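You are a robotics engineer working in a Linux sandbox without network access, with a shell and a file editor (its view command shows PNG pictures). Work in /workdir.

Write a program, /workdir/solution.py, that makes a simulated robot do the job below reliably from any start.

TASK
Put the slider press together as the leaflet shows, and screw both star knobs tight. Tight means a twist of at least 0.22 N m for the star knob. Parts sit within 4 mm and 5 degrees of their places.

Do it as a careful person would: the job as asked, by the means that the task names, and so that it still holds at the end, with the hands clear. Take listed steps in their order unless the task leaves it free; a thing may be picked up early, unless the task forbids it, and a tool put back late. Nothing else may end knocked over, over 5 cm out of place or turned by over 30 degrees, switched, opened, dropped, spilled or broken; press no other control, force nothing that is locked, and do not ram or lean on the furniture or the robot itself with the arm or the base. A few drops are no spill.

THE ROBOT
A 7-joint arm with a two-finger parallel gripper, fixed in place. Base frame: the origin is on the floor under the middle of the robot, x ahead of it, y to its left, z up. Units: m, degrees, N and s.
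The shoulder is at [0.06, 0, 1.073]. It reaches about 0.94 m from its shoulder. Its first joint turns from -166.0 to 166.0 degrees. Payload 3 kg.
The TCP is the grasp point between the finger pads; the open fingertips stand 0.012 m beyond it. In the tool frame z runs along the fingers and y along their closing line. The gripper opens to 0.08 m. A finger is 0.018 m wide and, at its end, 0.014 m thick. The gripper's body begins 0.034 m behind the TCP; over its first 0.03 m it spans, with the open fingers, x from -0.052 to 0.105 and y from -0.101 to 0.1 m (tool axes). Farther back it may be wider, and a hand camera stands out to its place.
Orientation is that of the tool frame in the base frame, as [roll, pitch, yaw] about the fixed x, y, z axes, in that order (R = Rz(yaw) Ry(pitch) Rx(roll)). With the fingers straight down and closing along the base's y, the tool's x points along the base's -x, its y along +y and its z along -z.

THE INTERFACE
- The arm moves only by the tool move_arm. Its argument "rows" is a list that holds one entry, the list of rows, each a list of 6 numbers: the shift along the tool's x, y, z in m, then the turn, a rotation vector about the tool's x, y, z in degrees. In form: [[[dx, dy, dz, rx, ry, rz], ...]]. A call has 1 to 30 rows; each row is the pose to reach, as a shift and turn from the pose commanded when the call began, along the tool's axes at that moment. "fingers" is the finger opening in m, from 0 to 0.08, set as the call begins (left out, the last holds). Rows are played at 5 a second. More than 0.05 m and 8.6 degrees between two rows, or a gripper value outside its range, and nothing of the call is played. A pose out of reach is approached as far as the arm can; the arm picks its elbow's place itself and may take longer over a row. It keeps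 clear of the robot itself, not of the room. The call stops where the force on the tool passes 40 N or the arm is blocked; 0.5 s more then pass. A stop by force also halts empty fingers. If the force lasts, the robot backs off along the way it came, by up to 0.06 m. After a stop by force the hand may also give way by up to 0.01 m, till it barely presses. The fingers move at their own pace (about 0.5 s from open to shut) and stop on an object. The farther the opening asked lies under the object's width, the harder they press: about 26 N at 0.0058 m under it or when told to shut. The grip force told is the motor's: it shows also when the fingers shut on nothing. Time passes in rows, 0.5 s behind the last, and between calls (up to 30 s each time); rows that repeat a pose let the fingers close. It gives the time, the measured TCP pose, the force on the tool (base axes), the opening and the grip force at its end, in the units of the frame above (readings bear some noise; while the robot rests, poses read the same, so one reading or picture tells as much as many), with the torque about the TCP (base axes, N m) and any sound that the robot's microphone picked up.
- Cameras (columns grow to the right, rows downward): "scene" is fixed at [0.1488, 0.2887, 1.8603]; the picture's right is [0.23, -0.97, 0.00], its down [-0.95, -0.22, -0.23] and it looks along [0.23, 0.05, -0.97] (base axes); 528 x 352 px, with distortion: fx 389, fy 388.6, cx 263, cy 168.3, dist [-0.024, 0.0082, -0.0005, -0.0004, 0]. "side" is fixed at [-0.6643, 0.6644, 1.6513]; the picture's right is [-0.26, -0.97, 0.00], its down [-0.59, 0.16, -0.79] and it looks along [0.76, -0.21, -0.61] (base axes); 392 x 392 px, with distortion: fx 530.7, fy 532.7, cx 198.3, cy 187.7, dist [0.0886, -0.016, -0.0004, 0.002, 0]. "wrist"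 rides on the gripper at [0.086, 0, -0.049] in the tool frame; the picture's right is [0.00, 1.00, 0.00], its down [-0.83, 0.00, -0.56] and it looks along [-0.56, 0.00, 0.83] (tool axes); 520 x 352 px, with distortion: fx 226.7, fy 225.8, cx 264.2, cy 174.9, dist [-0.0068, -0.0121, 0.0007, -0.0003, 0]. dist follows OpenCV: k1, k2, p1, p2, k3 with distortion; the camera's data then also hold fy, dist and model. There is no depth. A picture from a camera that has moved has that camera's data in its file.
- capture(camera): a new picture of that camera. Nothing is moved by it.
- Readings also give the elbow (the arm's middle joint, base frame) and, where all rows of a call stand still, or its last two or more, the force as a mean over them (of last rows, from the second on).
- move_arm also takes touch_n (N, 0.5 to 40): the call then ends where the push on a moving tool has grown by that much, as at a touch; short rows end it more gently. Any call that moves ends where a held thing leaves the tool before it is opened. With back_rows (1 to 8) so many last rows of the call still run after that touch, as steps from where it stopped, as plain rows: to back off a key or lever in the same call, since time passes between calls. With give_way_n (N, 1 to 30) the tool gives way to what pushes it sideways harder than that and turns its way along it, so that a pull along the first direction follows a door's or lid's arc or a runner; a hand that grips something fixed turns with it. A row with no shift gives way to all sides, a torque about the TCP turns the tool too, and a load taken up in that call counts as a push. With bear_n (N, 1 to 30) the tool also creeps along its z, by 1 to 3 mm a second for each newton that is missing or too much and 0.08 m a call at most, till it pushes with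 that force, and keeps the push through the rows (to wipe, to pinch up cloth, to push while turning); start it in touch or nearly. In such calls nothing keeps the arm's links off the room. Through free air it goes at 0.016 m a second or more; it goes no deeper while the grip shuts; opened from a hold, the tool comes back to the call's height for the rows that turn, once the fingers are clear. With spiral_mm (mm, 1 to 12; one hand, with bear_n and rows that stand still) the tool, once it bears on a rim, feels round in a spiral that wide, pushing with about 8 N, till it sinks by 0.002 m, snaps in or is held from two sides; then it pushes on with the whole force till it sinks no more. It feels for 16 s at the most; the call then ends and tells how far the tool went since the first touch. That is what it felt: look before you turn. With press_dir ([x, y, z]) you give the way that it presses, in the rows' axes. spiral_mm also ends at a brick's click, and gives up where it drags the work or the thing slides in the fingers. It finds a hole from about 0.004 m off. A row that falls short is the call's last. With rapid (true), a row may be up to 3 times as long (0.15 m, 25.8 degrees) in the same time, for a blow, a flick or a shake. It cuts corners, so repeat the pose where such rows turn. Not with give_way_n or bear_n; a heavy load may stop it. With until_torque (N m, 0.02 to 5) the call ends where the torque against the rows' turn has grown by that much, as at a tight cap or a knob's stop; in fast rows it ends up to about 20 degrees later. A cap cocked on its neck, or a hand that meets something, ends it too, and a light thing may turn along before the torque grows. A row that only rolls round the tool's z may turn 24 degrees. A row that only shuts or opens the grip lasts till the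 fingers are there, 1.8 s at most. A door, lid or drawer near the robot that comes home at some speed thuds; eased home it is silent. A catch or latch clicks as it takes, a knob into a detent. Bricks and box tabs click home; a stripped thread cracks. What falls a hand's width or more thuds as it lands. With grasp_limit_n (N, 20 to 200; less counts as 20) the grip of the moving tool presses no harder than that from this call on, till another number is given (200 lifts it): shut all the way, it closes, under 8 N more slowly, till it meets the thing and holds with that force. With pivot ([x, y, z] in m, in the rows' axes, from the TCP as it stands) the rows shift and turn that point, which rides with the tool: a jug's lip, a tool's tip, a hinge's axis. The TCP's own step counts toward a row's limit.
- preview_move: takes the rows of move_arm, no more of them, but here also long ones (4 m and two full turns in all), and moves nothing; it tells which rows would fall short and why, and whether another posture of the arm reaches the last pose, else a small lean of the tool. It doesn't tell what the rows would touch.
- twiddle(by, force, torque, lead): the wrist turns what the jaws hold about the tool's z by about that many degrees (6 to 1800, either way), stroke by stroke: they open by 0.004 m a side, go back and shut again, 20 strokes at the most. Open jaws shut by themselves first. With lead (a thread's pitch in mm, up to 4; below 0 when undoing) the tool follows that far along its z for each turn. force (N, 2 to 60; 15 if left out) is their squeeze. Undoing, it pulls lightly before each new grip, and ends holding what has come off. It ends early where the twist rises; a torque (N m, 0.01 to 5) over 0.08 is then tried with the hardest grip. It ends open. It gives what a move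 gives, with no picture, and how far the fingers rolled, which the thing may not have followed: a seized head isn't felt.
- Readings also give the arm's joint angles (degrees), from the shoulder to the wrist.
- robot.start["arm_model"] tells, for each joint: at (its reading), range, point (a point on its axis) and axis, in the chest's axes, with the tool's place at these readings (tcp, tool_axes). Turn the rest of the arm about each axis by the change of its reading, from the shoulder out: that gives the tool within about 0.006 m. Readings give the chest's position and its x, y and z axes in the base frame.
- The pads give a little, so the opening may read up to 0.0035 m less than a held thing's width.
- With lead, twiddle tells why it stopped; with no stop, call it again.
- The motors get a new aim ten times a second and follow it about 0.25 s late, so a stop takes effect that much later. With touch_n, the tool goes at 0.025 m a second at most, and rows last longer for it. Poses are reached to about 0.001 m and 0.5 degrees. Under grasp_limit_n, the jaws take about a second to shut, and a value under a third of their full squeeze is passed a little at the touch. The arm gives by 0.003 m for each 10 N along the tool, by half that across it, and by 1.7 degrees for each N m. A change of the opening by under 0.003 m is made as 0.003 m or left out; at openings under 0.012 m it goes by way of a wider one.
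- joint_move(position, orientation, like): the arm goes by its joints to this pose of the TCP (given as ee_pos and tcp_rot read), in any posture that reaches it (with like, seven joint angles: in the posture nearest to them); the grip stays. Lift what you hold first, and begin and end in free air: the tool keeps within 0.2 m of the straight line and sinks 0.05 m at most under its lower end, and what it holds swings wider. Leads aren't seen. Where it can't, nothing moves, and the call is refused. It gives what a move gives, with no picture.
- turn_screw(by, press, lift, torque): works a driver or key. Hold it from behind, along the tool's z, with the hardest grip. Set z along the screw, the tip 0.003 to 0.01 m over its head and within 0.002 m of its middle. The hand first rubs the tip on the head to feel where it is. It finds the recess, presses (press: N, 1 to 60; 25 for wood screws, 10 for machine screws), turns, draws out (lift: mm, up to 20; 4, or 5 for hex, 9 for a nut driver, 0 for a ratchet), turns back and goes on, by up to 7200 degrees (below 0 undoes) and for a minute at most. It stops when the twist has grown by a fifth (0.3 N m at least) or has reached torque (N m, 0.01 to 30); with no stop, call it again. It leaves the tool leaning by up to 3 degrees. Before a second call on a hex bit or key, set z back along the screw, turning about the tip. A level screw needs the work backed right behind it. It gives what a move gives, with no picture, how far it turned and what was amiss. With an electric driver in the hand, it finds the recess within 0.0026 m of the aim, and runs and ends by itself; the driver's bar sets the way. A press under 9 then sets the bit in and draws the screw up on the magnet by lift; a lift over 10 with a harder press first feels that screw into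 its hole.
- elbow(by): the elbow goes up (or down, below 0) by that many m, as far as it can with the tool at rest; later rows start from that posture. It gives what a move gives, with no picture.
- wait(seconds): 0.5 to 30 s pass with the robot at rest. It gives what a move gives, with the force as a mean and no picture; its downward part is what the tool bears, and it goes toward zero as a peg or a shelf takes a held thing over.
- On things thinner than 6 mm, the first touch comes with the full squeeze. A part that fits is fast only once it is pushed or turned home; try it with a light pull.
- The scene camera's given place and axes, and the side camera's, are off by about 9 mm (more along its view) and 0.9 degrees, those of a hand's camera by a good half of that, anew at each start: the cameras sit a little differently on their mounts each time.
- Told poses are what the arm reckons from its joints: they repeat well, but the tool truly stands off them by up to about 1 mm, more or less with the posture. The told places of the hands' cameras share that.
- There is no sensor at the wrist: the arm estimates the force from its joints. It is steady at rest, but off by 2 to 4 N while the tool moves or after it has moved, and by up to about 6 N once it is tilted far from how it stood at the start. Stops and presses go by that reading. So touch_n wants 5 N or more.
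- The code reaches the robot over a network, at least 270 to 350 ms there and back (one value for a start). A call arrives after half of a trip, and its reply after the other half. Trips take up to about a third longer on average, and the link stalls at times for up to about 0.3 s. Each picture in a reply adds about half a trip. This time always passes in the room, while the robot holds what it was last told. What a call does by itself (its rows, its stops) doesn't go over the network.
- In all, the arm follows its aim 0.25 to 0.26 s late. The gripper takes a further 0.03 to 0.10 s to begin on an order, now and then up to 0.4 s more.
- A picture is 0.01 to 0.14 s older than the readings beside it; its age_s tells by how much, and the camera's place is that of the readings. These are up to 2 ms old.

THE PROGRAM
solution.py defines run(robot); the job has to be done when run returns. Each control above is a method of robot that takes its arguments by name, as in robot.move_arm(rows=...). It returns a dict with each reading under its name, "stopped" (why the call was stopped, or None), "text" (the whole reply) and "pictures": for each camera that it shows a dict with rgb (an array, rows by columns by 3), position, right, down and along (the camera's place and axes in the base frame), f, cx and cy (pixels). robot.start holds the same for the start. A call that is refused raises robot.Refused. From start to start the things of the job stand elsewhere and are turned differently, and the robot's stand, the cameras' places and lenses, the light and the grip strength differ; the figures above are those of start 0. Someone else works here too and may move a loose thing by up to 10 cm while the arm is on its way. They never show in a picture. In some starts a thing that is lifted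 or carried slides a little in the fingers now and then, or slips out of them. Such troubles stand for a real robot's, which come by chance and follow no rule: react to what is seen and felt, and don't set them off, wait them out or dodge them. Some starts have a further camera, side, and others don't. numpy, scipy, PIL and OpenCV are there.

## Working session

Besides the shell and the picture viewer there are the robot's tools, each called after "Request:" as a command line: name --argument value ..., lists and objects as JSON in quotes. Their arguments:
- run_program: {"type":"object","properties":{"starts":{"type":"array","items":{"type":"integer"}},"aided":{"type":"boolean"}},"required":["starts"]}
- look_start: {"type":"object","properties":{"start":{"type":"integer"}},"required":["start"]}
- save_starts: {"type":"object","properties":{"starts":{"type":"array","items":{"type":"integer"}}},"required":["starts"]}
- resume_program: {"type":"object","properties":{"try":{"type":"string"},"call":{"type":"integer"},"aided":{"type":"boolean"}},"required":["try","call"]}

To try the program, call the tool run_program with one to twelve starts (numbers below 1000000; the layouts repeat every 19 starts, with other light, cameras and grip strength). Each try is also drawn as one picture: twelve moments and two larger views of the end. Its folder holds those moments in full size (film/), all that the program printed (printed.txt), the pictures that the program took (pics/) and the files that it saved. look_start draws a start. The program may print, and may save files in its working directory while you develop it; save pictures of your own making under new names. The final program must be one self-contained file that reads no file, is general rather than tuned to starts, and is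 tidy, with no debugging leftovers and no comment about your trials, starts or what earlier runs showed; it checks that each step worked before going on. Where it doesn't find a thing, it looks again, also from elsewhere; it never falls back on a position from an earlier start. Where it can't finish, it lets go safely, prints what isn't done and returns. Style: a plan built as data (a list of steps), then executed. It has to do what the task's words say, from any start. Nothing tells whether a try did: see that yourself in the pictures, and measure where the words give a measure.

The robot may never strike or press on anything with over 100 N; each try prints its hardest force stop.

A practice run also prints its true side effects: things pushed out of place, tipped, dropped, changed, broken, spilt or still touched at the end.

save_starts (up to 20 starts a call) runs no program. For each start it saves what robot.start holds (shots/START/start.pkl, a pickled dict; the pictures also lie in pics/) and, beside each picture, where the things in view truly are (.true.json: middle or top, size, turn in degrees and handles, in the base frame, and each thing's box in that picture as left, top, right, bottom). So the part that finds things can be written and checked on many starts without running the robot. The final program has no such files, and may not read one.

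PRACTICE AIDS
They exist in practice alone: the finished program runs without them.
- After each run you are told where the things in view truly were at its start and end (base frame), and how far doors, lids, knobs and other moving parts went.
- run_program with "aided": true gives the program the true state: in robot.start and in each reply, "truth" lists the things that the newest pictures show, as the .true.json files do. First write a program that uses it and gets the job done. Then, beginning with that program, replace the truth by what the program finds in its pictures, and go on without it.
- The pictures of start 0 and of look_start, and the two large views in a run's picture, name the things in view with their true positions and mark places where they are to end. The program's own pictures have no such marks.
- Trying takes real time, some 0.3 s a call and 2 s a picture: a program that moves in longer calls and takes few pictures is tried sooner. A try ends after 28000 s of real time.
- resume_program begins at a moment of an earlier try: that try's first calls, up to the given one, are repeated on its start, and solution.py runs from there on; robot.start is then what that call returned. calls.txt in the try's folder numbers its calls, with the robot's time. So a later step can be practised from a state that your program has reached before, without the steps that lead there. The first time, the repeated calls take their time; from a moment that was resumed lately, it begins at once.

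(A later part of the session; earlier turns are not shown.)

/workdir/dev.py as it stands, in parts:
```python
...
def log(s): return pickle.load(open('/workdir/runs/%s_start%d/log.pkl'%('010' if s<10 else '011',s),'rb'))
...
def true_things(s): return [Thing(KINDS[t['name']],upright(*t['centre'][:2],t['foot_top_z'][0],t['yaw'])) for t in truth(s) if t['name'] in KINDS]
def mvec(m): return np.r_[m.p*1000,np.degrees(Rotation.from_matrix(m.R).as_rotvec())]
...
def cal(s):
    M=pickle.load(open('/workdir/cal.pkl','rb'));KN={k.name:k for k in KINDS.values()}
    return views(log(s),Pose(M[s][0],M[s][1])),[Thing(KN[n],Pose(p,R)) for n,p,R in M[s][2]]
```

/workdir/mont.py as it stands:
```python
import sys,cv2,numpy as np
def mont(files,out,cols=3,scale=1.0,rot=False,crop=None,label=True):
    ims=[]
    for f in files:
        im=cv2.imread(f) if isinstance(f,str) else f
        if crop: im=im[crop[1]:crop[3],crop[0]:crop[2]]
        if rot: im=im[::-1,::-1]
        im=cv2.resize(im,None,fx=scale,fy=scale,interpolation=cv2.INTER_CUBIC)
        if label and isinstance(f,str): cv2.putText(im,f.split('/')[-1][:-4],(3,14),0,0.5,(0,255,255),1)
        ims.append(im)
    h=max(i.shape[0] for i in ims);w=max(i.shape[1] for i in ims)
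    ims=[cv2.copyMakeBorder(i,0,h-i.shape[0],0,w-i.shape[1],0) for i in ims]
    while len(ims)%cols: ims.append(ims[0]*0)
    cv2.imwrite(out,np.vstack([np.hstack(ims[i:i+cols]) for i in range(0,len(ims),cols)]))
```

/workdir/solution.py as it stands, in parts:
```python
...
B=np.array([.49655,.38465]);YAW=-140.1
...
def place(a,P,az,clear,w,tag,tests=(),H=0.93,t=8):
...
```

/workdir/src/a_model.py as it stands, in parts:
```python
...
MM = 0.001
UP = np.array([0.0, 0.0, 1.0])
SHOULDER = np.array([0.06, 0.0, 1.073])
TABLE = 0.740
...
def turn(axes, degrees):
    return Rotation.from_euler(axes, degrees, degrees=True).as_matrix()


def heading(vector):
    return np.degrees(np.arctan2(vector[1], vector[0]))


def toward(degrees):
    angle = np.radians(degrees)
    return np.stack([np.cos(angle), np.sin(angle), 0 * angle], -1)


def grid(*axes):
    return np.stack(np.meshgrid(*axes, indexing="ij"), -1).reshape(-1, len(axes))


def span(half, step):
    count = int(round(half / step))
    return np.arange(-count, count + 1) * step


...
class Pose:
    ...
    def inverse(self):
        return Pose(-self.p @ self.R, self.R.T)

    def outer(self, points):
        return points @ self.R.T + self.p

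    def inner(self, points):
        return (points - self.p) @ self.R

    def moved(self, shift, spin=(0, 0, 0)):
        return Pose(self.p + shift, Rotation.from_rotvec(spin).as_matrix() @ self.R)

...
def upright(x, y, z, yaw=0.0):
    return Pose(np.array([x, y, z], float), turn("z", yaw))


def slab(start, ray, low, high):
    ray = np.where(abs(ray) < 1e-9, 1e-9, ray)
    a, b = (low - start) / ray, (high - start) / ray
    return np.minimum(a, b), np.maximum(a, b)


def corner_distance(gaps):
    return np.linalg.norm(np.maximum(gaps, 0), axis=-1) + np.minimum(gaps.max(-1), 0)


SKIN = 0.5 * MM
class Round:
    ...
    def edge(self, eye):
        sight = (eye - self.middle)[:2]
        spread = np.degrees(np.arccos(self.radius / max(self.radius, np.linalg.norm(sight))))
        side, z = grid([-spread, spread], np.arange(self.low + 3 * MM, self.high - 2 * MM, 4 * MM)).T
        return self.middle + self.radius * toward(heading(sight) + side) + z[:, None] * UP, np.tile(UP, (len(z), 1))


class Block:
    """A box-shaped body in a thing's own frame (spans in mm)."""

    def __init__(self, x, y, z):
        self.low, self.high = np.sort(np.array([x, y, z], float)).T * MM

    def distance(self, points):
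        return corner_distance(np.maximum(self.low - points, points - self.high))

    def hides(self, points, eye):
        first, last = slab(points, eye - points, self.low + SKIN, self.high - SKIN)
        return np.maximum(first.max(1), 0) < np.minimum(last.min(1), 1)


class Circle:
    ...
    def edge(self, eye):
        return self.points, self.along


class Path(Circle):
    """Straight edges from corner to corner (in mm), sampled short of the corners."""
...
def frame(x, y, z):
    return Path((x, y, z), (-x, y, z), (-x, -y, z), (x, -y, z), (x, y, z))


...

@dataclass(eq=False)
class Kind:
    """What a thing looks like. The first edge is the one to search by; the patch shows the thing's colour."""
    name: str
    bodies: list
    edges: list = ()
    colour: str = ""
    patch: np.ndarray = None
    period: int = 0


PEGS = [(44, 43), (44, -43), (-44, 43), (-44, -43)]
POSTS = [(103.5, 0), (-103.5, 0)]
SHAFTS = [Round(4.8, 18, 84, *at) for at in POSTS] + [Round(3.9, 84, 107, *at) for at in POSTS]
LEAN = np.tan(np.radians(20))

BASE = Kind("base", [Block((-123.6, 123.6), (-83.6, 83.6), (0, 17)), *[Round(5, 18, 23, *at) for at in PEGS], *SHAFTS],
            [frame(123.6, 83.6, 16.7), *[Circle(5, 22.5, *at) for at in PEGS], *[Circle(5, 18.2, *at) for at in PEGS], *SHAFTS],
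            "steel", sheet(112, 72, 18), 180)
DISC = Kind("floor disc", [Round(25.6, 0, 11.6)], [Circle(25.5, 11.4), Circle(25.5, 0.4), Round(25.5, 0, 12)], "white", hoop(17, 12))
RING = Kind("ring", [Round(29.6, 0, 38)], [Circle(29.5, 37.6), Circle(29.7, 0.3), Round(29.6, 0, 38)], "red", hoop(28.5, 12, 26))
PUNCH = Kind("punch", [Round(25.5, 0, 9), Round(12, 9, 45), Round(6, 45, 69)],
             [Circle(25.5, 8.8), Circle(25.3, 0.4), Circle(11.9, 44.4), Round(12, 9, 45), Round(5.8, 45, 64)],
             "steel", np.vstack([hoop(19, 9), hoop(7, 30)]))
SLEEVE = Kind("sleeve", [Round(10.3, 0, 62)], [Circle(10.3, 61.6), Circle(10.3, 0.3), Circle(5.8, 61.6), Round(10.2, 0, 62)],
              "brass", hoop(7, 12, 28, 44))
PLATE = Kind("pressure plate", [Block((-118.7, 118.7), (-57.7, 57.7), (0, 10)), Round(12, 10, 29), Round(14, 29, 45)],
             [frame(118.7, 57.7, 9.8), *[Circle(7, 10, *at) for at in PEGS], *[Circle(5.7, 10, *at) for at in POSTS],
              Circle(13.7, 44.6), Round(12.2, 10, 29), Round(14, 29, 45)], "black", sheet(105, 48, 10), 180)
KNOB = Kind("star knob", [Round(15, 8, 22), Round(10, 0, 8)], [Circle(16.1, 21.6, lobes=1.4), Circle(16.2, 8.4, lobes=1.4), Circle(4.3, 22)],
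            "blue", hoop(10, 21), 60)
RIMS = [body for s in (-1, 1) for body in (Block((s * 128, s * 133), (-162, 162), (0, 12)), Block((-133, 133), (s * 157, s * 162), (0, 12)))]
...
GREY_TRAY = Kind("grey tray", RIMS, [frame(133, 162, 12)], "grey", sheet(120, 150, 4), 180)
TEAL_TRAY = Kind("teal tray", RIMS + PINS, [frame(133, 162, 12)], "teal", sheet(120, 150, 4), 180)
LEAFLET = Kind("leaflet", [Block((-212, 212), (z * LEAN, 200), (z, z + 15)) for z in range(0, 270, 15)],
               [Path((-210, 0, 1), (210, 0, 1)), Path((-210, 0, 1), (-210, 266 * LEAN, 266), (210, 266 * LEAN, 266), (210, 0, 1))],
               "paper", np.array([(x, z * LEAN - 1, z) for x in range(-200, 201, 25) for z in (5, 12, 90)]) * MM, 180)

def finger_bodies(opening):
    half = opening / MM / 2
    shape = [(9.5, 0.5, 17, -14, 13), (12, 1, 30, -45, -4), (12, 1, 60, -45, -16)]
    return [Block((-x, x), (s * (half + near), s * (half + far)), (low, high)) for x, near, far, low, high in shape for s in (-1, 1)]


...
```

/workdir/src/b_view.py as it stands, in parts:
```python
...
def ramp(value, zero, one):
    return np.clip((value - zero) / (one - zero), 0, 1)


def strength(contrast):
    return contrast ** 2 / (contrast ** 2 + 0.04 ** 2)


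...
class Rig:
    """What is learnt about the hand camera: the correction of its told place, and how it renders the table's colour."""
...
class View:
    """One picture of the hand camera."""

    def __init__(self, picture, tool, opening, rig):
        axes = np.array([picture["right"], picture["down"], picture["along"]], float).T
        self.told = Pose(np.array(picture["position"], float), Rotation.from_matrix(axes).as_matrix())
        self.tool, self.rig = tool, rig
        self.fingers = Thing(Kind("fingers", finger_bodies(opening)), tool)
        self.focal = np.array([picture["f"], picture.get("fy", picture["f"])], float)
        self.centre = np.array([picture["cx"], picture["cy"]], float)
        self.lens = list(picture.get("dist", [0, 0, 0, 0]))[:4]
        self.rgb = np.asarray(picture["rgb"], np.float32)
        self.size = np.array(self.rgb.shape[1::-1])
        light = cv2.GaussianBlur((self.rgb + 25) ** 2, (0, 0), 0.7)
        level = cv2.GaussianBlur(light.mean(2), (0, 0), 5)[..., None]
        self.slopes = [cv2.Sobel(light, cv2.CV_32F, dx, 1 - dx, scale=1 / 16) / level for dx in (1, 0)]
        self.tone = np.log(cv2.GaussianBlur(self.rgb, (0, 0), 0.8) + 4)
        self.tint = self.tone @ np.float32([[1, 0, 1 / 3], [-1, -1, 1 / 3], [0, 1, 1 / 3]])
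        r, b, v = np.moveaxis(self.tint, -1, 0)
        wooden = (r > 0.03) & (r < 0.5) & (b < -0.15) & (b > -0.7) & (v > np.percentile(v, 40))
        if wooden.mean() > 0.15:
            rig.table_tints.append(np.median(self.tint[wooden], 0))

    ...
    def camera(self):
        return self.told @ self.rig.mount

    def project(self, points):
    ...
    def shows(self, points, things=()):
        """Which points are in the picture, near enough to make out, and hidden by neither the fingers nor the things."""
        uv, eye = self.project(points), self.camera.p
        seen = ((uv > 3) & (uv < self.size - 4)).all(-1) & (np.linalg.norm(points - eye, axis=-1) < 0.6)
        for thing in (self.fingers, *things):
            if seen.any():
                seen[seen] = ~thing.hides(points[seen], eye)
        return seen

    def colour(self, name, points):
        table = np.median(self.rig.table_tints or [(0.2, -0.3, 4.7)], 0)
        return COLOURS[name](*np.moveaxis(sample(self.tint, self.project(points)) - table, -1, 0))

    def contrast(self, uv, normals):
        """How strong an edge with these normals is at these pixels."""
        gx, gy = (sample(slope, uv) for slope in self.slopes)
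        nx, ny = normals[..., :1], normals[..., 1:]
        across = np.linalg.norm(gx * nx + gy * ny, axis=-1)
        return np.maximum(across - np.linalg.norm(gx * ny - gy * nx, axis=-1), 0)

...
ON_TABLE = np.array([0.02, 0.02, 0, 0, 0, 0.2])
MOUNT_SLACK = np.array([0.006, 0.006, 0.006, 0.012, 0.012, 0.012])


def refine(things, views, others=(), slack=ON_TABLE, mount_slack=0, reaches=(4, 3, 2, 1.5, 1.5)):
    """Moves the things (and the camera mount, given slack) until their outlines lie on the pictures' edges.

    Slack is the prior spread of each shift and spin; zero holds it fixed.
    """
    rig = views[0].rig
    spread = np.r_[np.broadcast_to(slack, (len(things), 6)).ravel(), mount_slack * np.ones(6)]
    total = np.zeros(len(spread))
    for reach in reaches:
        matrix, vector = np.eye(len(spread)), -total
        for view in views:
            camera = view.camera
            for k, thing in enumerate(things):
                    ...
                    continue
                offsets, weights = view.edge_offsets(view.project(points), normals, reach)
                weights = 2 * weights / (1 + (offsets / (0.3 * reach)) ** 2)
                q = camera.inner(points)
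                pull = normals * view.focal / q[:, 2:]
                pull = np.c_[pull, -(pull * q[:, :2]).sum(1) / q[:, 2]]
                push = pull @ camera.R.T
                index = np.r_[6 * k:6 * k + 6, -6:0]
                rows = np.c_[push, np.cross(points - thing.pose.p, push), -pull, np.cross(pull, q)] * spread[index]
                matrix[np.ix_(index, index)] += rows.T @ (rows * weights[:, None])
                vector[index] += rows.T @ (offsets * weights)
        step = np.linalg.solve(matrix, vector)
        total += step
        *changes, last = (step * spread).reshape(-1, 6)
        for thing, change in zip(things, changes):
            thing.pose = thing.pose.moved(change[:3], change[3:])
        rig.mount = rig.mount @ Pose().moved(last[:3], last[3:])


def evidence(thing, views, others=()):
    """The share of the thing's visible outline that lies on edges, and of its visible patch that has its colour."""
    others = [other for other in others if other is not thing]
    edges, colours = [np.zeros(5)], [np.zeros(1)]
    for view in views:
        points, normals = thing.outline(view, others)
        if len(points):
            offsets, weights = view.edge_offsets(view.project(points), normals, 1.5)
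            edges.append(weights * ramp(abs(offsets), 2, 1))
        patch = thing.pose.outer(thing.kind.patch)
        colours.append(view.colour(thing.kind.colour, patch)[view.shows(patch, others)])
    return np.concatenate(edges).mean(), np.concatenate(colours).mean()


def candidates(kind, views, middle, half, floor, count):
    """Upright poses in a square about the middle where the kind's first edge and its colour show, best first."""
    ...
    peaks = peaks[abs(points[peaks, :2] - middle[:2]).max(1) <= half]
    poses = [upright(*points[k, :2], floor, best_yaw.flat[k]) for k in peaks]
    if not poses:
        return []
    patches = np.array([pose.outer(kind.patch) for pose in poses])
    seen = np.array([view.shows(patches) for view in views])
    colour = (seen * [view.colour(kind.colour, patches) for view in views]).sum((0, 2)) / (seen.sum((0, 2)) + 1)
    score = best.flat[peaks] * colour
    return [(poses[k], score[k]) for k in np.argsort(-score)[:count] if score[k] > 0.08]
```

```bash
cd /workdir
python3 - <<'E'
s=open('src/a_model.py').read()
s=s.replace('''    """A box-shaped body in a thing's own frame (spans in mm)."""

    def __init__(self, x, y, z):
        self.low, self.high = np.sort(np.array([x, y, z], float)).T * MM

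    def distance(self, points):
        return corner_distance(np.maximum(self.low - points, points - self.high))

    def hides(self, points, eye):
        first, last = slab(points, eye - points, self.low + SKIN, self.high - SKIN)
''','''    """A box-shaped body in a thing's own frame (spans in mm), leaning back by some degrees."""

    def __init__(self, x, y, z, lean=0):
        self.low, self.high = np.sort(np.array([x, y, z], float)).T * MM
        self.axes = turn("x", -lean)

    def distance(self, points):
        points = points @ self.axes
        return corner_distance(np.maximum(self.low - points, points - self.high))

    def hides(self, points, eye):
        first, last = slab(points @ self.axes, (eye - points) @ self.axes, self.low + SKIN, self.high - SKIN)
''')
s=s.replace("LEAN = np.tan(np.radians(20))\n","")
a=s.index('LEAFLET =');b=s.index('def finger_bodies')
s=s[:a]+'''LEAFLET = Kind("leaflet", [Block((-260, 260), (0, 120), (0, 300), lean=26)], [Path((-210, 0, 1), (210, 0, 1))],
               "paper", grid(np.arange(-200, 201, 25), [-1], [6, 12, 100]) @ turn("x", -27).T * MM, 180)


'''+s[b:]
a=s.index('@dataclass(eq=False)\nclass Thing')
s=s[:a]+'''@dataclass(eq=False)
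class Thing:
    """A thing at a pose. Its riders are things that sit on it, with poses in its frame."""
    kind: Kind
    pose: Pose
    riders: list = field(default_factory=list)

    def pieces(self):
        return [(self.kind, self.pose)] + [(rider.kind, self.pose @ rider.pose) for rider in self.riders]

    def hides(self, points, eye):
        local = [(kind, pose.inner(points), pose.inner(eye)) for kind, pose in self.pieces()]
        return np.any([body.hides(*ray) for kind, *ray in local for body in kind.bodies], 0)

    def distance(self, points):
        local = [(kind, pose.inner(points)) for kind, pose in self.pieces()]
        return np.min([body.distance(inside) for kind, inside in local for body in kind.bodies], 0)

    def outline(self, view, others=()):
        """The edge points that the view can see, with the image normal of each."""
        points, along = [], []
        for kind, pose in self.pieces():
            for places, directions in (edge.edge(pose.inner(view.camera.p)) for edge in kind.edges):
                points.append(pose.outer(places))
                along.append(directions @ pose.R.T)
        points, along = np.vstack(points), np.vstack(along)
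        seen = view.shows(points, {self, *others})
        points, along = points[seen], along[seen]
        tangent = view.project(points + 0.1 * MM * along) - view.project(points)
        return points, tangent[:, ::-1] * [1, -1] / np.linalg.norm(tangent, axis=1, keepdims=True)
'''
open('src/a_model.py','w').write(s)

s=open('src/b_view.py').read()
s=s.replace('''    """One picture of the hand camera."""

    def __init__(self, picture, tool, opening, rig):''','''    """One picture, with the pose of the tool when it was taken and how far off things can be made out in it."""

    def __init__(self, picture, tool, opening, rig, sight=0.6):''')
s=s.replace("self.tool, self.rig = tool, rig","self.tool, self.rig, self.sight = tool, rig, sight").replace("axis=-1) < 0.6)","axis=-1) < self.sight)")
s=s.replace('''def refine(things, views, others=(), slack=ON_TABLE, mount_slack=0, reaches=(4, 3, 2, 1.5, 1.5)):
    """Moves the things (and the camera mount, given slack) until their outlines lie on the pictures' edges.

    Slack is the prior spread of each shift and spin; zero holds it fixed.
''','''def refine(things, views, others=(), slack=ON_TABLE, axes=np.eye(3), mount_slack=0, reaches=NEAR):
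    """Moves the things (and the camera mount, given slack) until their outlines lie on the pictures' edges.

    Slack is the prior spread of the shifts along and the spins about the axes; zero holds one fixed.
''')
s=s.replace("MOUNT_SLACK =","NEAR, FAR = (4, 3, 2, 1.5, 1.5), (14, 12, 10, 8, 6, 4, 3, 2, 1.5)\nMOUNT_SLACK =")
s=s.replace("rows = np.c_[push, np.cross(points - thing.pose.p, push), -pull,","rows = np.c_[push @ axes, np.cross(points - thing.pose.p, push) @ axes, -pull,")
s=s.replace("thing.pose.moved(change[:3], change[3:])","thing.pose.moved(axes @ change[:3], axes @ change[3:])")
s=s.replace('''    """The share of the thing's visible outline that lies on edges, and of its visible patch that has its colour."""
    others = [other for other in others if other is not thing]
''','''    """From 0 to 1: how much of the thing's visible outline lies on edges, and of its patch has its colour."""
    others = [other for other in others if other is not thing] + [Thing(*piece) for piece in thing.pieces()[1:]]
''')
s=s.replace("    return np.concatenate(edges).mean(), np.concatenate(colours).mean()","    return np.concatenate(edges).mean() * ramp(np.concatenate(colours).mean(), 0.1, 0.7)")
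s=s.replace("    return [(poses[k], score[k]) for k in np.argsort(-score)[:count] if score[k] > 0.08]","    return [poses[k] for k in np.argsort(-score)[:count] if score[k] > 0.08]")
s+='''

def best_pose(thing, view, poses):
    """Of many poses near the thing's own, the one whose outline and colour suit the picture best."""
    points, normals = thing.outline(view)
    points = thing.pose.inner(points)
    edges = strength(view.contrast(view.project(np.array([pose.outer(points) for pose in poses])), normals))
    colours = view.colour(thing.kind.colour, np.array([pose.outer(thing.kind.patch) for pose in poses]))
    return poses[np.argmax(edges.sum(1) * (0.2 + colours.mean(1)))]
'''
open('src/b_view.py','w').write(s)
E
cat > src/c_arm.py <<'E'


# ---------------------------------------------------------------- the arm

CAMERA_PLACE = np.array([0.086, 0.0, -0.049])
CAMERA_AXIS = np.array([-0.562, 0.0, 0.827])
FINGERS_DOWN = turn("y", 180)
ROLL_RANGE = (-85, 180)


class Trouble(Exception):
    """A step did not go as it should."""


def hand_axes(facing, tilt=0.0):
    """Fingers down, the camera looking along the facing; tilt swings the fingertips that way too."""
    return turn("z", facing) @ turn("y", -tilt) @ FINGERS_DOWN


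def facing_of(tool):
    """The tool's facing, as the one of its equal angles that the last joint can turn to."""
    middle = heading(tool.p - SHOULDER) + np.mean(ROLL_RANGE)
    return (heading(tool.R[:, 1]) - 90 - middle + 180) % 360 - 180 + middle


def roll_is_free(tool):
    return ROLL_RANGE[0] <= facing_of(tool) - heading(tool.p - SHOULDER) <= ROLL_RANGE[1]


def path(start, goal, step):
    """Poses on the straight way to the goal, rolling the way round that the last joint allows."""
    facings = facing_of(start), facing_of(goal)
    leans = [turn("z", -facing) @ pose.R for facing, pose in zip(facings, (start, goal))]
    swing = Rotation.from_matrix(leans[1] @ leans[0].T).as_rotvec()
    angle = abs(facings[1] - facings[0]) + np.degrees(np.linalg.norm(swing))
    count = int(max(np.linalg.norm(goal.p - start.p) / step, angle / 8)) + 1
    return [Pose(start.p + share * (goal.p - start.p),
                 turn("z", np.interp(share, (0, 1), facings)) @ Rotation.from_rotvec(share * swing).as_matrix() @ leans[0])
            for share in np.arange(1, count + 1) / count]


def hand_points(opening):
    """Points over the underside of the hand in the tool frame, and the extra room that each is to be given."""
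    half = opening / MM / 2
    profile = [(0, -6), (0, 3), (0, 12), (7, 12), (14, 12), (16, 3), (19, -5), (26, -13), (33, -20), (40, -27)]
    fingers = [(x, side * (half + y), z) for x in (-9, -3, 3, 9) for y, z in profile for side in (-1, 1)]
    body = np.vstack([grid(span(35, 7), span(105, 7), [-34]), grid(np.arange(42, 106, 7), span(28, 7), [-34]),
                      grid([-53, -47, -41], span(35, 7), [-34]), grid([-53, 105], span(28, 14), [-64, -100]),
                      grid(span(35, 35), [-105, 105], [-64, -100])])
    return np.vstack([fingers, body]) * MM, np.r_[np.zeros(len(fingers)), np.full(len(body), 3 * MM)]


class Arm:
    """The robot's controls in terms of poses. Positions are kept in the frame of the hand camera's told places."""

    def __init__(self, robot):
        self.robot, self.reading, self.rig = robot, robot.start, Rig()
        self.offsets = []
        model = robot.start["arm_model"]
        shoulder, _, _, elbow, wrist, _, _ = np.array(model["point"])
        self.stretch = np.linalg.norm(elbow - shoulder) + np.linalg.norm(wrist - elbow)
        hand = np.array(model["tcp"]) - wrist
        self.hand_length = abs(hand @ model["axis"][6])
        self.hand_offset = np.sqrt(hand @ hand - self.hand_length ** 2)

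    @property
    def tool(self):
        offset = np.mean(self.offsets[-8:], 0) if self.offsets else 0
        return Pose(np.array(self.reading["ee_pos"]) + offset, turn("xyz", self.reading["tcp_rot"]))

    @property
    def opening(self):
        return self.reading["grip_width"]

    def spare_reach(self, tool):
        to_shoulder = tool.inner(SHOULDER)
        return self.stretch - np.hypot(to_shoulder[2] + self.hand_length, np.hypot(*to_shoulder[:2]) - self.hand_offset)

    def move(self, goal, step=0.045, **options):
        """Goes straight to the goal; returns why the robot stopped on the way, if it did."""
        poses = path(self.tool, goal, step)
        per_call = 30 if abs(facing_of(goal) - facing_of(self.tool)) < 150 else 15
        for first in range(0, len(poses), per_call):
            steps = [self.tool.inverse() @ pose for pose in poses[first:first + per_call]]
            rows = [[*map(float, s.p), *map(float, Rotation.from_matrix(s.R).as_rotvec(degrees=True))] for s in steps]
            self.reading = self.robot.move_arm(rows=[rows], **options)
            if self.reading["stopped"]:
                return self.reading["stopped"]
        return None

    def go(self, goal, **options):
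        """A move that has to arrive."""
        stopped = self.move(goal, **options)
        if stopped or np.linalg.norm(self.tool.p - goal.p) > 6 * MM:
            raise Trouble(stopped or "the arm fell short of its aim")

    def rise(self, z):
        if z > self.tool.p[2] + MM:
            self.go(self.tool.moved((z - self.tool.p[2]) * UP), step=0.03)

    def grip(self, opening):
        self.reading = self.robot.move_arm(rows=[[[0.0] * 6] * 3], fingers=float(opening))

    def twiddle(self, **options):
        self.reading = self.robot.twiddle(**options)
        return self.reading["stopped"]

    def look(self):
        self.reading = self.robot.capture(camera="wrist")
        picture = self.reading["pictures"]["wrist"]
        self.offsets.append(np.array(picture["position"]) - self.tool.R @ CAMERA_PLACE - self.reading["ee_pos"])
        return View(picture, self.tool, self.opening, self.rig)
E
cat > src/d_bench.py <<'E'


# ---------------------------------------------------------------- what is on the table

TRAY_FLOOR = 4 * MM
CARRY = TABLE + 0.125
OVERHEAD = TABLE + 0.3
SEEN = 0.45


def overlap(a, b):
    reach = min(np.linalg.norm(thing.kind.edges[0].points[:, :2], axis=1).min() for thing in (a, b))
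    return any(one.distance(np.r_[other.pose.p[:2], one.pose.p[2] + 5 * MM]) < 0.6 * reach for one, other in ((a, b), (b, a)))


class Bench:
    """What the robot knows of the table: the base with what is seated on it, the fixtures and the loose parts."""

    def __init__(self):
        self.base, self.fixtures, self.loose = None, [], []

    @property
    def things(self):
        return ([self.base] if self.base else []) + self.fixtures + self.loose

    @property
    def trays(self):
        return [thing for thing in self.fixtures if thing.kind is not LEAFLET]

    def floor(self, point):
        """The height of what a part at this point stands on."""
        if self.base.kind.bodies[0].distance(self.base.pose.inner(point) * [1, 1, 0] + 5 * MM * UP) < 0:
            return TABLE + 18 * MM
        return TABLE + TRAY_FLOOR * any((abs(tray.pose.inner(point)[:2]) < [0.13, 0.16]).all() for tray in self.trays)

    def clearance(self, tools, opening, load=None):
        """For each tool pose, the room between the things and the hand, or the load (points in the tool frame) too."""
        points, margins = hand_points(opening)
        if load is not None:
            points, margins = np.vstack([points, load]), np.r_[margins, np.zeros(len(load))]
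        points = np.array([tool.outer(points) for tool in tools])
        room = points[..., 2] - TABLE + 10 * MM * (margins == 0)
        for thing in self.things:
            near = np.linalg.norm(points - thing.pose.p, axis=-1) < (0.1 if thing in self.loose and not thing.kind.period else 0.5)
            room[near] = np.minimum(room[near], thing.distance(points[near]))
        return (room - margins).min(1)

    def best(self, kind, views, middle, half, riders=(), yaw=0.0):
        """The one large thing of this kind near the middle, or None."""
        found = []
        for pose in candidates(kind, views, middle, half, TABLE, 2):
            flipped = kind is BASE and np.cos(np.radians(pose.yaw - yaw)) < 0
            found.append(Thing(kind, pose @ upright(0, 0, 0, 180 * flipped), list(riders)))
            refine(found[-1:], views, reaches=FAR[3:])
        scores = [evidence(thing, views) for thing in found]
        return found[np.argmax(scores)] if found and max(scores) > 0.35 else None

    def find_fixtures(self, views):
        found = (self.best(kind, views, self.base.pose.p, 0.5) for kind in (LEAFLET, GREY_TRAY, TEAL_TRAY))
        self.fixtures = [thing for thing in found if thing]

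    def find_parts(self, views, wanted):
        """Takes stock of the loose parts; returns the kinds of which fewer than wanted were found."""
        guesses = []
        for kind, count in wanted.items():
            for pose in candidates(kind, views, self.base.pose.p, 0.7, TABLE + TRAY_FLOOR / 2, 2 * count + 8):
                part = Thing(kind, upright(*pose.p[:2], self.floor(pose.p), pose.yaw))
                refine([part], views, [self.base], reaches=FAR[4:])
                if not overlap(part, self.base):
                    guesses.append((evidence(part, views, [self.base]), part))
        self.loose = []
        for score, part in sorted(guesses, key=lambda guess: -guess[0]):
            if score > SEEN and len(self.parts(part.kind)) < wanted[part.kind] and not any(overlap(part, other) for other in self.loose):
                self.loose.append(part)
        return [kind for kind, count in wanted.items() if len(self.parts(kind)) < count]

    def parts(self, kind):
        return [part for part in self.loose if part.kind is kind]

    def confirm(self, thing, views, others=(), slack=ON_TABLE):
        """Fits a known thing to new views; keeps the new pose only if the thing shows there."""
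        others, before = [other for other in (*self.things, *others) if other is not thing], thing.pose
        refine([thing], views, others, slack, reaches=FAR[4:])
        if evidence(thing, views, others) > SEEN:
            return True
        thing.pose = before
        return False

    def something_moved(self, view):
        """Whether a loose part that the view should show well is no longer in its place."""
        for part in self.loose:
            in_sight = view.shows(part.pose.outer(part.kind.edges[0].points), [t for t in self.things if t is not part]).mean()
            if in_sight > 0.9 and np.linalg.norm(part.pose.p - view.camera.p) < 0.3:
                copy = Thing(part.kind, part.pose)
                others = [thing for thing in self.things if thing is not part]
                refine([copy], [view], others)
                if evidence(copy, [view], others) < SEEN / 2:
                    return True
        return False
E
cat > src/e_job.py <<'E'


# ---------------------------------------------------------------- the plan

@dataclass
class Grip:
    """How a kind of part is handled (in mm): the TCP's height over its foot, its width there, how far it slides home."""
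    height: float
    width: float
    entry: float


GRIPS = {DISC: Grip(14.5, 51, 6), RING: Grip(35, 59, 12), PUNCH: Grip(42, 24, 26), SLEEVE: Grip(57, 20, 89),
         PLATE: Grip(37, 28, 27), KNOB: Grip(18, 35, 17)}


@dataclass
class Step:
    """Seat one part with its foot at this place of the base (in mm); the last of the way may be a thread."""
    kind: Kind
    seat: tuple
    thread: float = 0


PLAN = [*[Step(DISC, (*at, 18)) for at in PEGS],
        *[Step(RING, (*at, 18)) for at in PEGS],
        *[Step(PUNCH, (*at, 30)) for at in PEGS],
        *[Step(SLEEVE, (*at, 18)) for at in POSTS],
        Step(PLATE, (0, 0, 80)),
        *[Step(KNOB, (*at, 90), thread=8) for at in POSTS]]

ATTEMPTS = 5
HOVER = 0.07
TOUCH = 8
PITCH = 1.25
TIGHT = 0.3
STROKE = 120


# ---------------------------------------------------------------- doing it

class Job:
    def __init__(self, robot):
        self.arm, self.bench = Arm(robot), Bench()
        self.remaining = list(PLAN)
        self.held = None

    # Moving about

    def load(self):
        """The outline of the held part as points in the tool frame."""
        if self.held:
            foot = self.held.kind.edges[0].points * [1, 1, 0]
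            return self.held.pose.outer(np.vstack([foot, foot / 2]))
        return None

    def travel(self, goal, opening=None):
        """Up, across and down to the goal, no higher than it takes to pass over everything."""
        arm, load = self.arm, self.load()
        width = arm.opening if opening is None else opening
        lowest = hand_points(width)[0] if load is None else np.vstack([hand_points(width)[0], load])
        z = max(CARRY - min((lowest @ pose.R.T)[:, 2].min() for pose in (arm.tool, goal)), goal.p[2])
        level = lambda pose: Pose(np.r_[pose.p[:2], z], pose.R)
        while z < OVERHEAD and self.bench.clearance(path(level(arm.tool), level(goal), 0.015), width, load).min() < 12 * MM:
            z += 0.01
        arm.rise(z)
        arm.go(level(goal), **({} if opening is None else {"fingers": float(opening)}))
        if z > goal.p[2] + MM:
            arm.go(goal, step=0.03)

    def look_at(self, target, swing=0, tilt=-8, distance=0.37):
        """A view of the target, the camera facing away from the robot but for the swing."""
        axes = hand_axes(heading(target - SHOULDER) + swing, tilt)
        pose = Pose(target - axes @ (distance * CAMERA_AXIS + CAMERA_PLACE), axes)
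        while self.arm.spare_reach(pose) < 0.02:
            pose = pose.moved(-0.01 * toward(heading(pose.p - SHOULDER)))
        while self.bench.clearance([pose], 0.08)[0] < 0.025:
            pose = pose.moved(0.01 * UP)
        self.travel(pose, 0.08)
        return self.arm.look()

    # Finding things

    def find_base(self):
        """Looks where the room's cameras or the last sighting suggest the base, then all round."""
        bench, ahead = self.bench, np.r_[SHOULDER[:2], TABLE]
        hints, riders, yaw = [], [], 0.0
        if bench.base:
            hints, riders, yaw = [bench.base.pose.p], bench.base.riders, bench.base.pose.yaw
        elif "scene" in self.arm.robot.start["pictures"]:
            scene = View(self.arm.robot.start["pictures"]["scene"], Pose(), 0, Rig(), sight=3)
            hints = [pose.p for pose in candidates(BASE, [scene], ahead + [0.3, 0, 0], 0.7, TABLE, 2)]
        for hint in hints + [ahead + 0.6 * toward(bearing) for bearing in (0, 30, 60, -30, 90, -60, 120, -90)]:
            view = self.look_at(hint)
            base = bench.best(BASE, [view], hint, 0.3, riders, yaw)
            if base:
                bench.base = base
                return view
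        raise Trouble("the base is nowhere to be seen")

    def survey(self):
        """Finds everything afresh; the first time, this also finds out how the camera sits on the hand."""
        bench, first = self.bench, self.bench.base is None
        self.arm.rise(OVERHEAD)
        views = [self.find_base()]
        middle = bench.base.pose.p
        ahead, aside = (toward(heading(middle - SHOULDER) + angle) for angle in (0, 90))
        views += [self.look_at(middle + shift * aside) for shift in (0.22, 0.44, -0.22, -0.44)]
        bench.find_fixtures(views)
        if first:
            views += [self.look_at(middle, *angle) for angle in ((-80, 0, 0.26), (0, -22, 0.27), (85, 0, 0.26), (170, -20, 0.28))]
            refine([bench.base], views, mount_slack=MOUNT_SLACK, reaches=FAR)
            refine(bench.fixtures, views, reaches=FAR)
        wanted = {step.kind: sum(other.kind is step.kind for other in self.remaining) for step in self.remaining}
        missing = bench.find_parts(views, wanted)
        for swing, depth in ((60, 0.08), (-50, -0.08)):
            if missing:
                views += [self.look_at(middle + shift * aside + depth * ahead, swing, -15) for shift in (-0.5, -0.25, 0, 0.25, 0.5)]
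                missing = bench.find_parts(views, wanted)
        refine([bench.base, *bench.loose], views, mount_slack=MOUNT_SLACK * first, reaches=NEAR)
        if missing:
            print("not found:", ", ".join(kind.name for kind in missing))

    # Choosing how to hold the hand

    def choose(self, tools, opening, effort=0):
        """The index and merit of the tool pose with the most room and reach to spare, for the least turning."""
        arm = self.arm
        reach = np.array([min(arm.spare_reach(tool), arm.spare_reach(tool.moved(HOVER * UP))) for tool in tools])
        usable = np.flatnonzero((reach > 6 * MM) & [roll_is_free(tool) for tool in tools])
        if not len(usable):
            return None, -np.inf
        room = self.bench.clearance([tools[k] for k in usable], opening) / MM
        roll = np.array([abs(facing_of(tools[k]) - heading(tools[k].p - SHOULDER) - 20) for k in usable])
        merit = 3 * np.minimum(room, 4) + np.minimum(room, 9) + np.minimum(reach[usable] / MM, 18) / 2 - roll / 60
        merit = np.where(room > 0.5, merit - np.broadcast_to(effort, len(tools))[usable], -np.inf)
        return usable[merit.argmax()], merit.max()

    def plan_grasp(self, part):
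        """The tool pose to take the part with, tilted only where the arm would not reach otherwise."""
        grip = GRIPS[part.kind]
        facings = part.pose.yaw + np.array([-90, 90]) if part.kind is PLATE else np.arange(0, 360, 10)
        tilts = span(36, 4) if self.arm.spare_reach(Pose(part.pose.p, FINGERS_DOWN)) < 0.05 else [0]
        options, tools = grid(facings, tilts), []
        for facing, tilt in options:
            height = grip.height + (part.kind is DISC) * 9 * abs(np.sin(np.radians(tilt)))
            tools.append(Pose(part.pose.p + height * MM * UP, hand_axes(facing, tilt)))
        self.bench.loose.remove(part)
        k, merit = self.choose(tools, (grip.width + 14) * MM, abs(options[:, 1]) / 4)
        self.bench.loose.append(part)
        return (tools[k], merit) if merit > -np.inf else (None, merit)

    def plan_release(self, places, yaw=0.0):
        """The tool pose that stands the held part upright at the best of these places."""
        kind = self.held.kind
        yaws = yaw + (np.array([0, 180]) if kind is PLATE else np.arange(0, 360, 10))
        goals = [upright(*place, angle) for place in places for angle in yaws]
        k, merit = self.choose([goal @ self.held.pose.inverse() for goal in goals], (GRIPS[kind].width + 9) * MM)
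        return goals[k] if merit > -np.inf else None

    # Taking a part

    def fetch(self, kind):
        """Takes a part of this kind into the hand."""
        arm, bench, grip = self.arm, self.bench, GRIPS[kind]
        plans = [(*self.plan_grasp(part), part) for part in bench.parts(kind)]
        grasp, _, part = max(plans, key=lambda plan: plan[1], default=(None, 0, None))
        if grasp is None:
            raise Trouble(f"no {kind.name} can be reached" if plans else f"no {kind.name} is in sight")
        planned = part.pose
        self.travel(grasp.moved(HOVER * UP), (grip.width + 14) * MM)
        view = arm.look()
        if not bench.confirm(part, [view]) or np.linalg.norm(part.pose.p - planned.p) > 5 * MM or bench.something_moved(view):
            raise Trouble("something has been moved")
        grasp = (part.pose @ planned.inverse() @ grasp) if kind is PLATE else grasp.moved(part.pose.p - planned.p)
        arm.go(grasp.moved(0.035 * UP), step=0.015, touch_n=TOUCH + 4)
        arm.go(grasp, step=0.005, touch_n=TOUCH + 4)
        arm.grip(0)
        if abs(arm.opening / MM - grip.width) > 3:
            raise Trouble(f"the fingers did not close on the {kind.name}")
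        bench.loose.remove(part)
        self.held = Thing(kind, arm.tool.inverse() @ part.pose)
        self.held.pose.p[1] = 0

    def check_hold(self, view):
        """Measures how the part lies in the fingers; returns it as it stands in the room."""
        tool, kind = view.tool, self.held.kind
        if abs(self.arm.opening / MM - GRIPS[kind].width) > 4:
            raise Trouble(f"the {kind.name} is no longer held right")
        part = Thing(kind, tool @ self.held.pose)
        refine([part], [view], slack=[3 * MM, 0.5 * MM, 3 * MM, 0.005, 0.03, 0.05], axes=tool.R)
        return part

    # Seating it

    def lower(self, goal, entry, slack):
        """Lowers the held part by touch to the goal, feeling round where it catches; returns whether it got there."""
        arm, tool = self.arm, goal @ self.held.pose.inverse()
        arm.go(tool.moved((entry + 12 * MM) * UP), step=0.02)
        arm.go(tool.moved((entry + 3 * MM) * UP), step=0.01)
        for shift in [np.zeros(3), *(1.8 * MM * toward(np.arange(0, 360, 90))), *(3.2 * MM * toward(np.arange(30, 390, 60)))]:
            if shift.any():
                arm.go(arm.tool.moved(4 * MM * UP))
                arm.go(Pose(np.r_[(tool.p + shift)[:2], arm.tool.p[2]], tool.R))
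            arm.move(tool.moved(shift - 4 * MM * UP), step=3.5 * MM, touch_n=TOUCH)
            if arm.tool.p[2] - tool.p[2] < slack:
                return True
        return False

    def let_go(self):
        width, self.held = GRIPS[self.held.kind].width, None
        self.arm.grip((width + 9) * MM)

    def seat(self, step):
        """Carries the held part to its seat on the base and lets it go there."""
        arm, bench, grip = self.arm, self.bench, GRIPS[step.kind]
        seat = np.array(step.seat) * MM
        goal = self.plan_release([bench.base.pose.outer(seat)], bench.base.pose.yaw)
        if goal is None:
            raise Trouble(f"there is no room to seat the {step.kind.name} as it is held")
        on_base = bench.base.pose.inverse() @ goal
        self.travel((goal @ self.held.pose.inverse()).moved((grip.entry + 25) * MM * UP))
        view = arm.look()
        part = self.check_hold(view)
        if not bench.confirm(bench.base, [view], [part], ON_TABLE / 20):
            raise Trouble("the base has been moved")
        goal = (bench.base.pose @ on_base).moved(step.thread * MM * UP)
        if not self.lower(goal, (grip.entry - step.thread) * MM, (5 if step.thread else 2.5) * MM):
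            raise Trouble(f"the {step.kind.name} does not go home")
        if step.thread:
            self.screw(bench.base.pose.outer(seat))
        else:
            self.let_go()
        bench.base.riders.append(Thing(step.kind, on_base))
        arm.rise(arm.tool.p[2] + HOVER)
        view = arm.look()
        bench.confirm(bench.base, [view], slack=ON_TABLE / 20)

    def screw(self, seat):
        """Turns the knob down stroke by stroke, within a range of facings in which the hand has room."""
        arm, width = self.arm, GRIPS[KNOB].width
        grip_point = np.r_[seat[:2], arm.tool.p[2]]
        sweeps = [[Pose(seat + GRIPS[KNOB].height * MM * UP, hand_axes(start - angle)) for angle in range(0, STROKE + 1, 15)]
                  for start in range(0, 360, 10)]
        sweeps = [sweep for sweep in sweeps if all(map(roll_is_free, sweep))]
        rooms = [min(self.bench.clearance(sweep, (width + 20) * MM).min(), 0.02) for sweep in sweeps]
        start = sweeps[np.argmax(rooms)][0]
        self.let_go()
        for _ in range(30):
            arm.go(Pose(np.r_[seat[:2], grip_point[2]], start.R))
            stopped = arm.twiddle(by=STROKE, lead=PITCH, torque=TIGHT, force=30)
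            grip_point[2] = max(grip_point[2] - PITCH * MM * STROKE / 360, start.p[2] - MM)
            if stopped:
                return
        raise Trouble("the knob does not come tight")

    def work(self):
        self.survey()
        while self.remaining:
            step = self.remaining[0]
            self.fetch(step.kind)
            self.seat(step)
            print("seated", step.kind.name, step.seat)
            self.remaining.pop(0)
        self.arm.rise(OVERHEAD)


def run(robot):
    try:
        Job(robot).work()
    except Trouble as trouble:
        print("not done:", trouble)
E
cat > devfoot.py <<'E'


# ======== development logging (not part of the final program)
import pickle as _pk, sys as _sys, time as _time
_LOG=[];_TR=open('trace.txt','w') if __name__!='x' else None
def _w(*a):
    print(*a,file=_TR,flush=True)
def _chain():
    f=_sys._getframe(2);n=[]
    while f and f.f_code.co_name not in('run','_run0','work'): n.append(f.f_code.co_name);f=f.f_back
    return '/'.join(x for x in n[::-1] if x[0]!='<')
def _r(a,k=1): return np.round(np.array(a,float),k).tolist()
class _Rob:
    def __init__(s,r): s.r=r;s.start=r.start;s.Refused=r.Refused;s.n=0
    def __getattr__(s,name):
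        def call(**kw):
            s.n+=1;l=getattr(s.r,name)(**kw);c=_chain()
            k={a:(b if a!='rows' else '%d:%s'%(len(b[0]),_r(np.array(b[0][-1])*[1000,1000,1000,1,1,1]))) for a,b in kw.items()}
            _w('#%d t%.0f %s %s %s -> %s %s F%s T%s w%.1f g%.0f j%s %s %s'%(s.n,l['time'],c,name,k,_r(np.array(l['ee_pos'])*1000),l['tcp_rot'],l['contact_force'],l['ft_torque'],l['grip_width']*1000,l['gripper_force'],_r(l['joint angles'],0),l['stopped'] or '',{a:b for a,b in l.items() if a in('fingers rolled','strokes') or 'reach' in a or 'sound' in a or 'heard' in a} or ''))
            return l
        return call
_look=Arm.look
def _dump(t): return t and (t.kind.name,t.pose.p.copy(),t.pose.R.copy(),[_dump(r) for r in t.riders])
def look(self):
    v=_look(self);j=_JOB[0];l=self.reading
    p=dict(l['pictures']['wrist'])
    _LOG.append(dict(tag=_chain(),n=self.robot.n,ee=v.tool.p,rot=l['tcp_rot'],w=l['grip_width'],pic=p,mount=(self.rig.mount.p,self.rig.mount.R),tints=list(self.rig.table_tints),things=[_dump(t) for t in j.bench.things],held=_dump(j.held),truth=l.get('truth')))
    return v
Arm.look=look
_conf=Bench.confirm
def confirm(self,thing,views,*a,**k):
    p=thing.pose;ok=_conf(self,thing,views,*a,**k)
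    _w('   confirm',thing.kind.name,ok,'d',_r((thing.pose.p-p.p)*1000,2),'yaw %.2f'%(thing.pose.yaw-p.yaw),'at',_r(thing.pose.p*1000),'ev %.2f'%evidence(thing,views,[*self.things,*(a[0] if a else ())]));return ok
Bench.confirm=confirm
_ch=Job.check_hold
def check_hold(self,view):
    h=self.held.pose;part=_ch(self,view);n=view.tool.inverse()@part.pose
    _w('   hold',part.kind.name,'was',_r(h.p*1000),'d',_r((n.p-h.p)*1000),'rot',_r(Rotation.from_matrix(n.R@h.R.T).as_rotvec(degrees=True)),'ev %.2f'%evidence(part,[view]));return part
Job.check_hold=check_hold
_JOB=[None];_ji=Job.__init__
def __init__(self,robot): _ji(self,robot);_JOB[0]=self
Job.__init__=__init__
_run0=run
def run(robot):
    try: _run0(_Rob(robot))
    finally: _pk.dump(_LOG,open('log.pkl','wb'))
E
cat > build.sh <<'E'
#!/bin/sh
cd /workdir; cat src/[a-z]_*.py > sol.py; cat sol.py devfoot.py > solution.py
E
./build.sh; cat > /tmp/d4.py <<'E'
import sys,time;sys.path.insert(0,'/workdir')
from dev import *
for s in range(19):
    t0=time.time();st=start(s);T=true_things(s);tb=[t for t in T if t.kind is BASE][0]
    scene=View(st['pictures']['scene'],Pose(),0,Rig(),sight=3)
    h=candidates(BASE,[scene],np.array([.36,0,.74]),.7,TABLE,2);o='hint %s'%[int(np.linalg.norm(p.p-tb.pose.p)*1000) for p in h]
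    V=views(log(s));B=Bench();B.base=B.best(BASE,[V[2]],tb.pose.p+[.05,0,0],.3);o+=' base %.1f ev %.2f'%(np.linalg.norm(B.base.pose.p-tb.pose.p)*1000,evidence(B.base,[V[2]]))
    B.find_fixtures(V[:5]);o+=' fix %s'%np.array([evidence(t,V[:5]) for t in B.fixtures]);V=V[:9]
    refine([B.base],V,mount_slack=MOUNT_SLACK,reaches=FAR);refine(B.fixtures,V,reaches=FAR);o+=' %s'%np.array([evidence(t,V) for t in B.fixtures])
    miss=B.find_parts(V,{DISC:4,RING:4,PUNCH:4,SLEEVE:2,PLATE:1,KNOB:2})
    refine([B.base,*B.loose],V,mount_slack=MOUNT_SLACK)
    e=[min(np.linalg.norm(t.pose.p-u.pose.p) for u in T if u.kind is t.kind)*1000 for t in B.loose if t.kind is not KNOB]
    print(s,o,'miss',[k.name for k in miss],'maxerr %.1f'%max(e),'minev %.2f'%min(evidence(t,V,B.things) for t in B.loose),mvec(V[0].rig.mount)-mvec(cal(s)[0][0].rig.mount),'%.0fs'%(time.time()-t0),flush=True)
E
python3 /tmp/d4.py
```

```text
0 hint [18, 311] base 4.2 ev 0.72 fix [0.82 0.76 0.36] [0.52 0.91 0.55] miss [] maxerr 1.3 minev 0.70 [ 0.08  0.25  0.    0.05 -0.02 -0.  ] 24s
1 hint [15, 332] base 6.4 ev 0.75 fix [0.69 0.79 0.35] [0.72 0.88 0.58] miss [] maxerr 2.0 minev 0.55 [ 0.23 -0.   -0.02 -0.   -0.03 -0.01] 24s
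2 hint [14, 380] base 7.4 ev 0.48 fix [0.83 0.6 ] [0.79 0.89] miss [] maxerr 5.3 minev 0.61 [-0.89 -0.24  1.04  0.02  0.12  0.02] 23s
3 hint [256, 9] base 4.8 ev 0.56 fix [0.63 0.59 0.38] [0.43 0.87 0.6 ] miss [] maxerr 1.8 minev 0.54 [ 0.13  0.02  0.   -0.01 -0.02 -0.  ] 22s
4 hint [7, 24] base 3.1 ev 0.72 fix [0.55 0.74 0.48] [0.92 0.87 0.58] miss [] maxerr 2.4 minev 0.58 [ 0.18  0.18 -0.08  0.04 -0.03 -0.  ] 20s
5 hint [7, 44] base 11.2 ev 0.77 fix [0.79 0.74 0.66] [0.95 0.88 0.5 ] miss [] maxerr 4.0 minev 0.63 [ 0.02  0.45  0.19  0.08 -0.02  0.  ] 20s
6 hint [13, 395] base 5.0 ev 0.73 fix [0.62 0.71 0.6 ] [0.86 0.9  0.66] miss [] maxerr 1.7 minev 0.70 [ 0.13  0.23 -0.    0.04 -0.02  0.  ] 21s
7 hint [469, 517] base 5.1 ev 0.79 fix [0.5  0.6  0.45] [0.92 0.9  0.55] miss [] maxerr 2.3 minev 0.67 [ 0.02  0.25 -0.07  0.04 -0.02  0.01] 21s
8 hint [35, 266] base 8.5 ev 0.80 fix [0.61 0.76 0.46] [0.78 0.87 0.69] miss [] maxerr 1.4 minev 0.69 [ 0.01  0.08 -0.    0.02 -0.01 -0.  ] 21s
9 hint [10, 402] base 5.8 ev 0.62 fix [0.86 0.66 0.36] [0.83 0.88 0.6 ] miss [] maxerr 1.3 minev 0.55 [ 0.17  0.27 -0.06  0.05 -0.03 -0.01] 21s
10 hint [711, 323] base 7.5 ev 0.72 fix [0.4  0.63 0.56] [0.67 0.89 0.69] miss [] maxerr 2.0 minev 0.60 [-0.06  0.23  0.14  0.04 -0.    0.  ] 22s
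11 hint [6, 10] base 8.9 ev 0.79 fix [0.82 0.85 0.57] [0.79 0.88 0.6 ] miss [] maxerr 3.2 minev 0.67 [ 0.11  0.26 -0.05  0.04 -0.03 -0.  ] 20s
12 hint [6, 25] base 3.7 ev 0.67 fix [0.62 0.65 0.4 ] [0.84 0.9  0.6 ] miss [] maxerr 1.6 minev 0.69 [-0.02  0.07  0.08  0.01 -0.01  0.  ] 20s
13 hint [11, 23] base 4.9 ev 0.82 fix [0.65 0.85 0.52] [0.69 0.93 0.59] miss [] maxerr 2.5 minev 0.64 [ 0.05  0.38 -0.03  0.07 -0.02  0.01] 21s
14 hint [23, 382] base 9.6 ev 0.69 fix [0.43 0.77 0.4 ] [0.34 0.88 0.52] miss [] maxerr 4.9 minev 0.55 [-0.2   0.19  0.2   0.04  0.02  0.01] 20s
15 hint [19, 361] base 2.4 ev 0.67 fix [0.76 0.68 0.48] [0.77 0.88 0.65] miss [] maxerr 1.7 minev 0.62 [ 0.11  0.06 -0.05  0.   -0.01 -0.  ] 20s
16 hint [341, 536] base 8.2 ev 0.82 fix [0.57 0.86 0.52] [0.89 0.91 0.66] miss [] maxerr 3.0 minev 0.68 [-0.08  0.17  0.04  0.02 -0.   -0.  ] 21s
17 hint [15, 46] base 3.1 ev 0.59 fix [0.75 0.7  0.36] [0.91 0.84 0.49] miss [] maxerr 2.1 minev 0.65 [ 0.18  0.16 -0.02  0.03 -0.03 -0.01] 20s
18 hint [11, 33] base 3.9 ev 0.69 fix [0.81 0.67 0.48] [0.77 0.85 0.45] miss [] maxerr 7.0 minev 0.52 [ 0.06  0.24  0.04  0.06 -0.01  0.01] 20s
```

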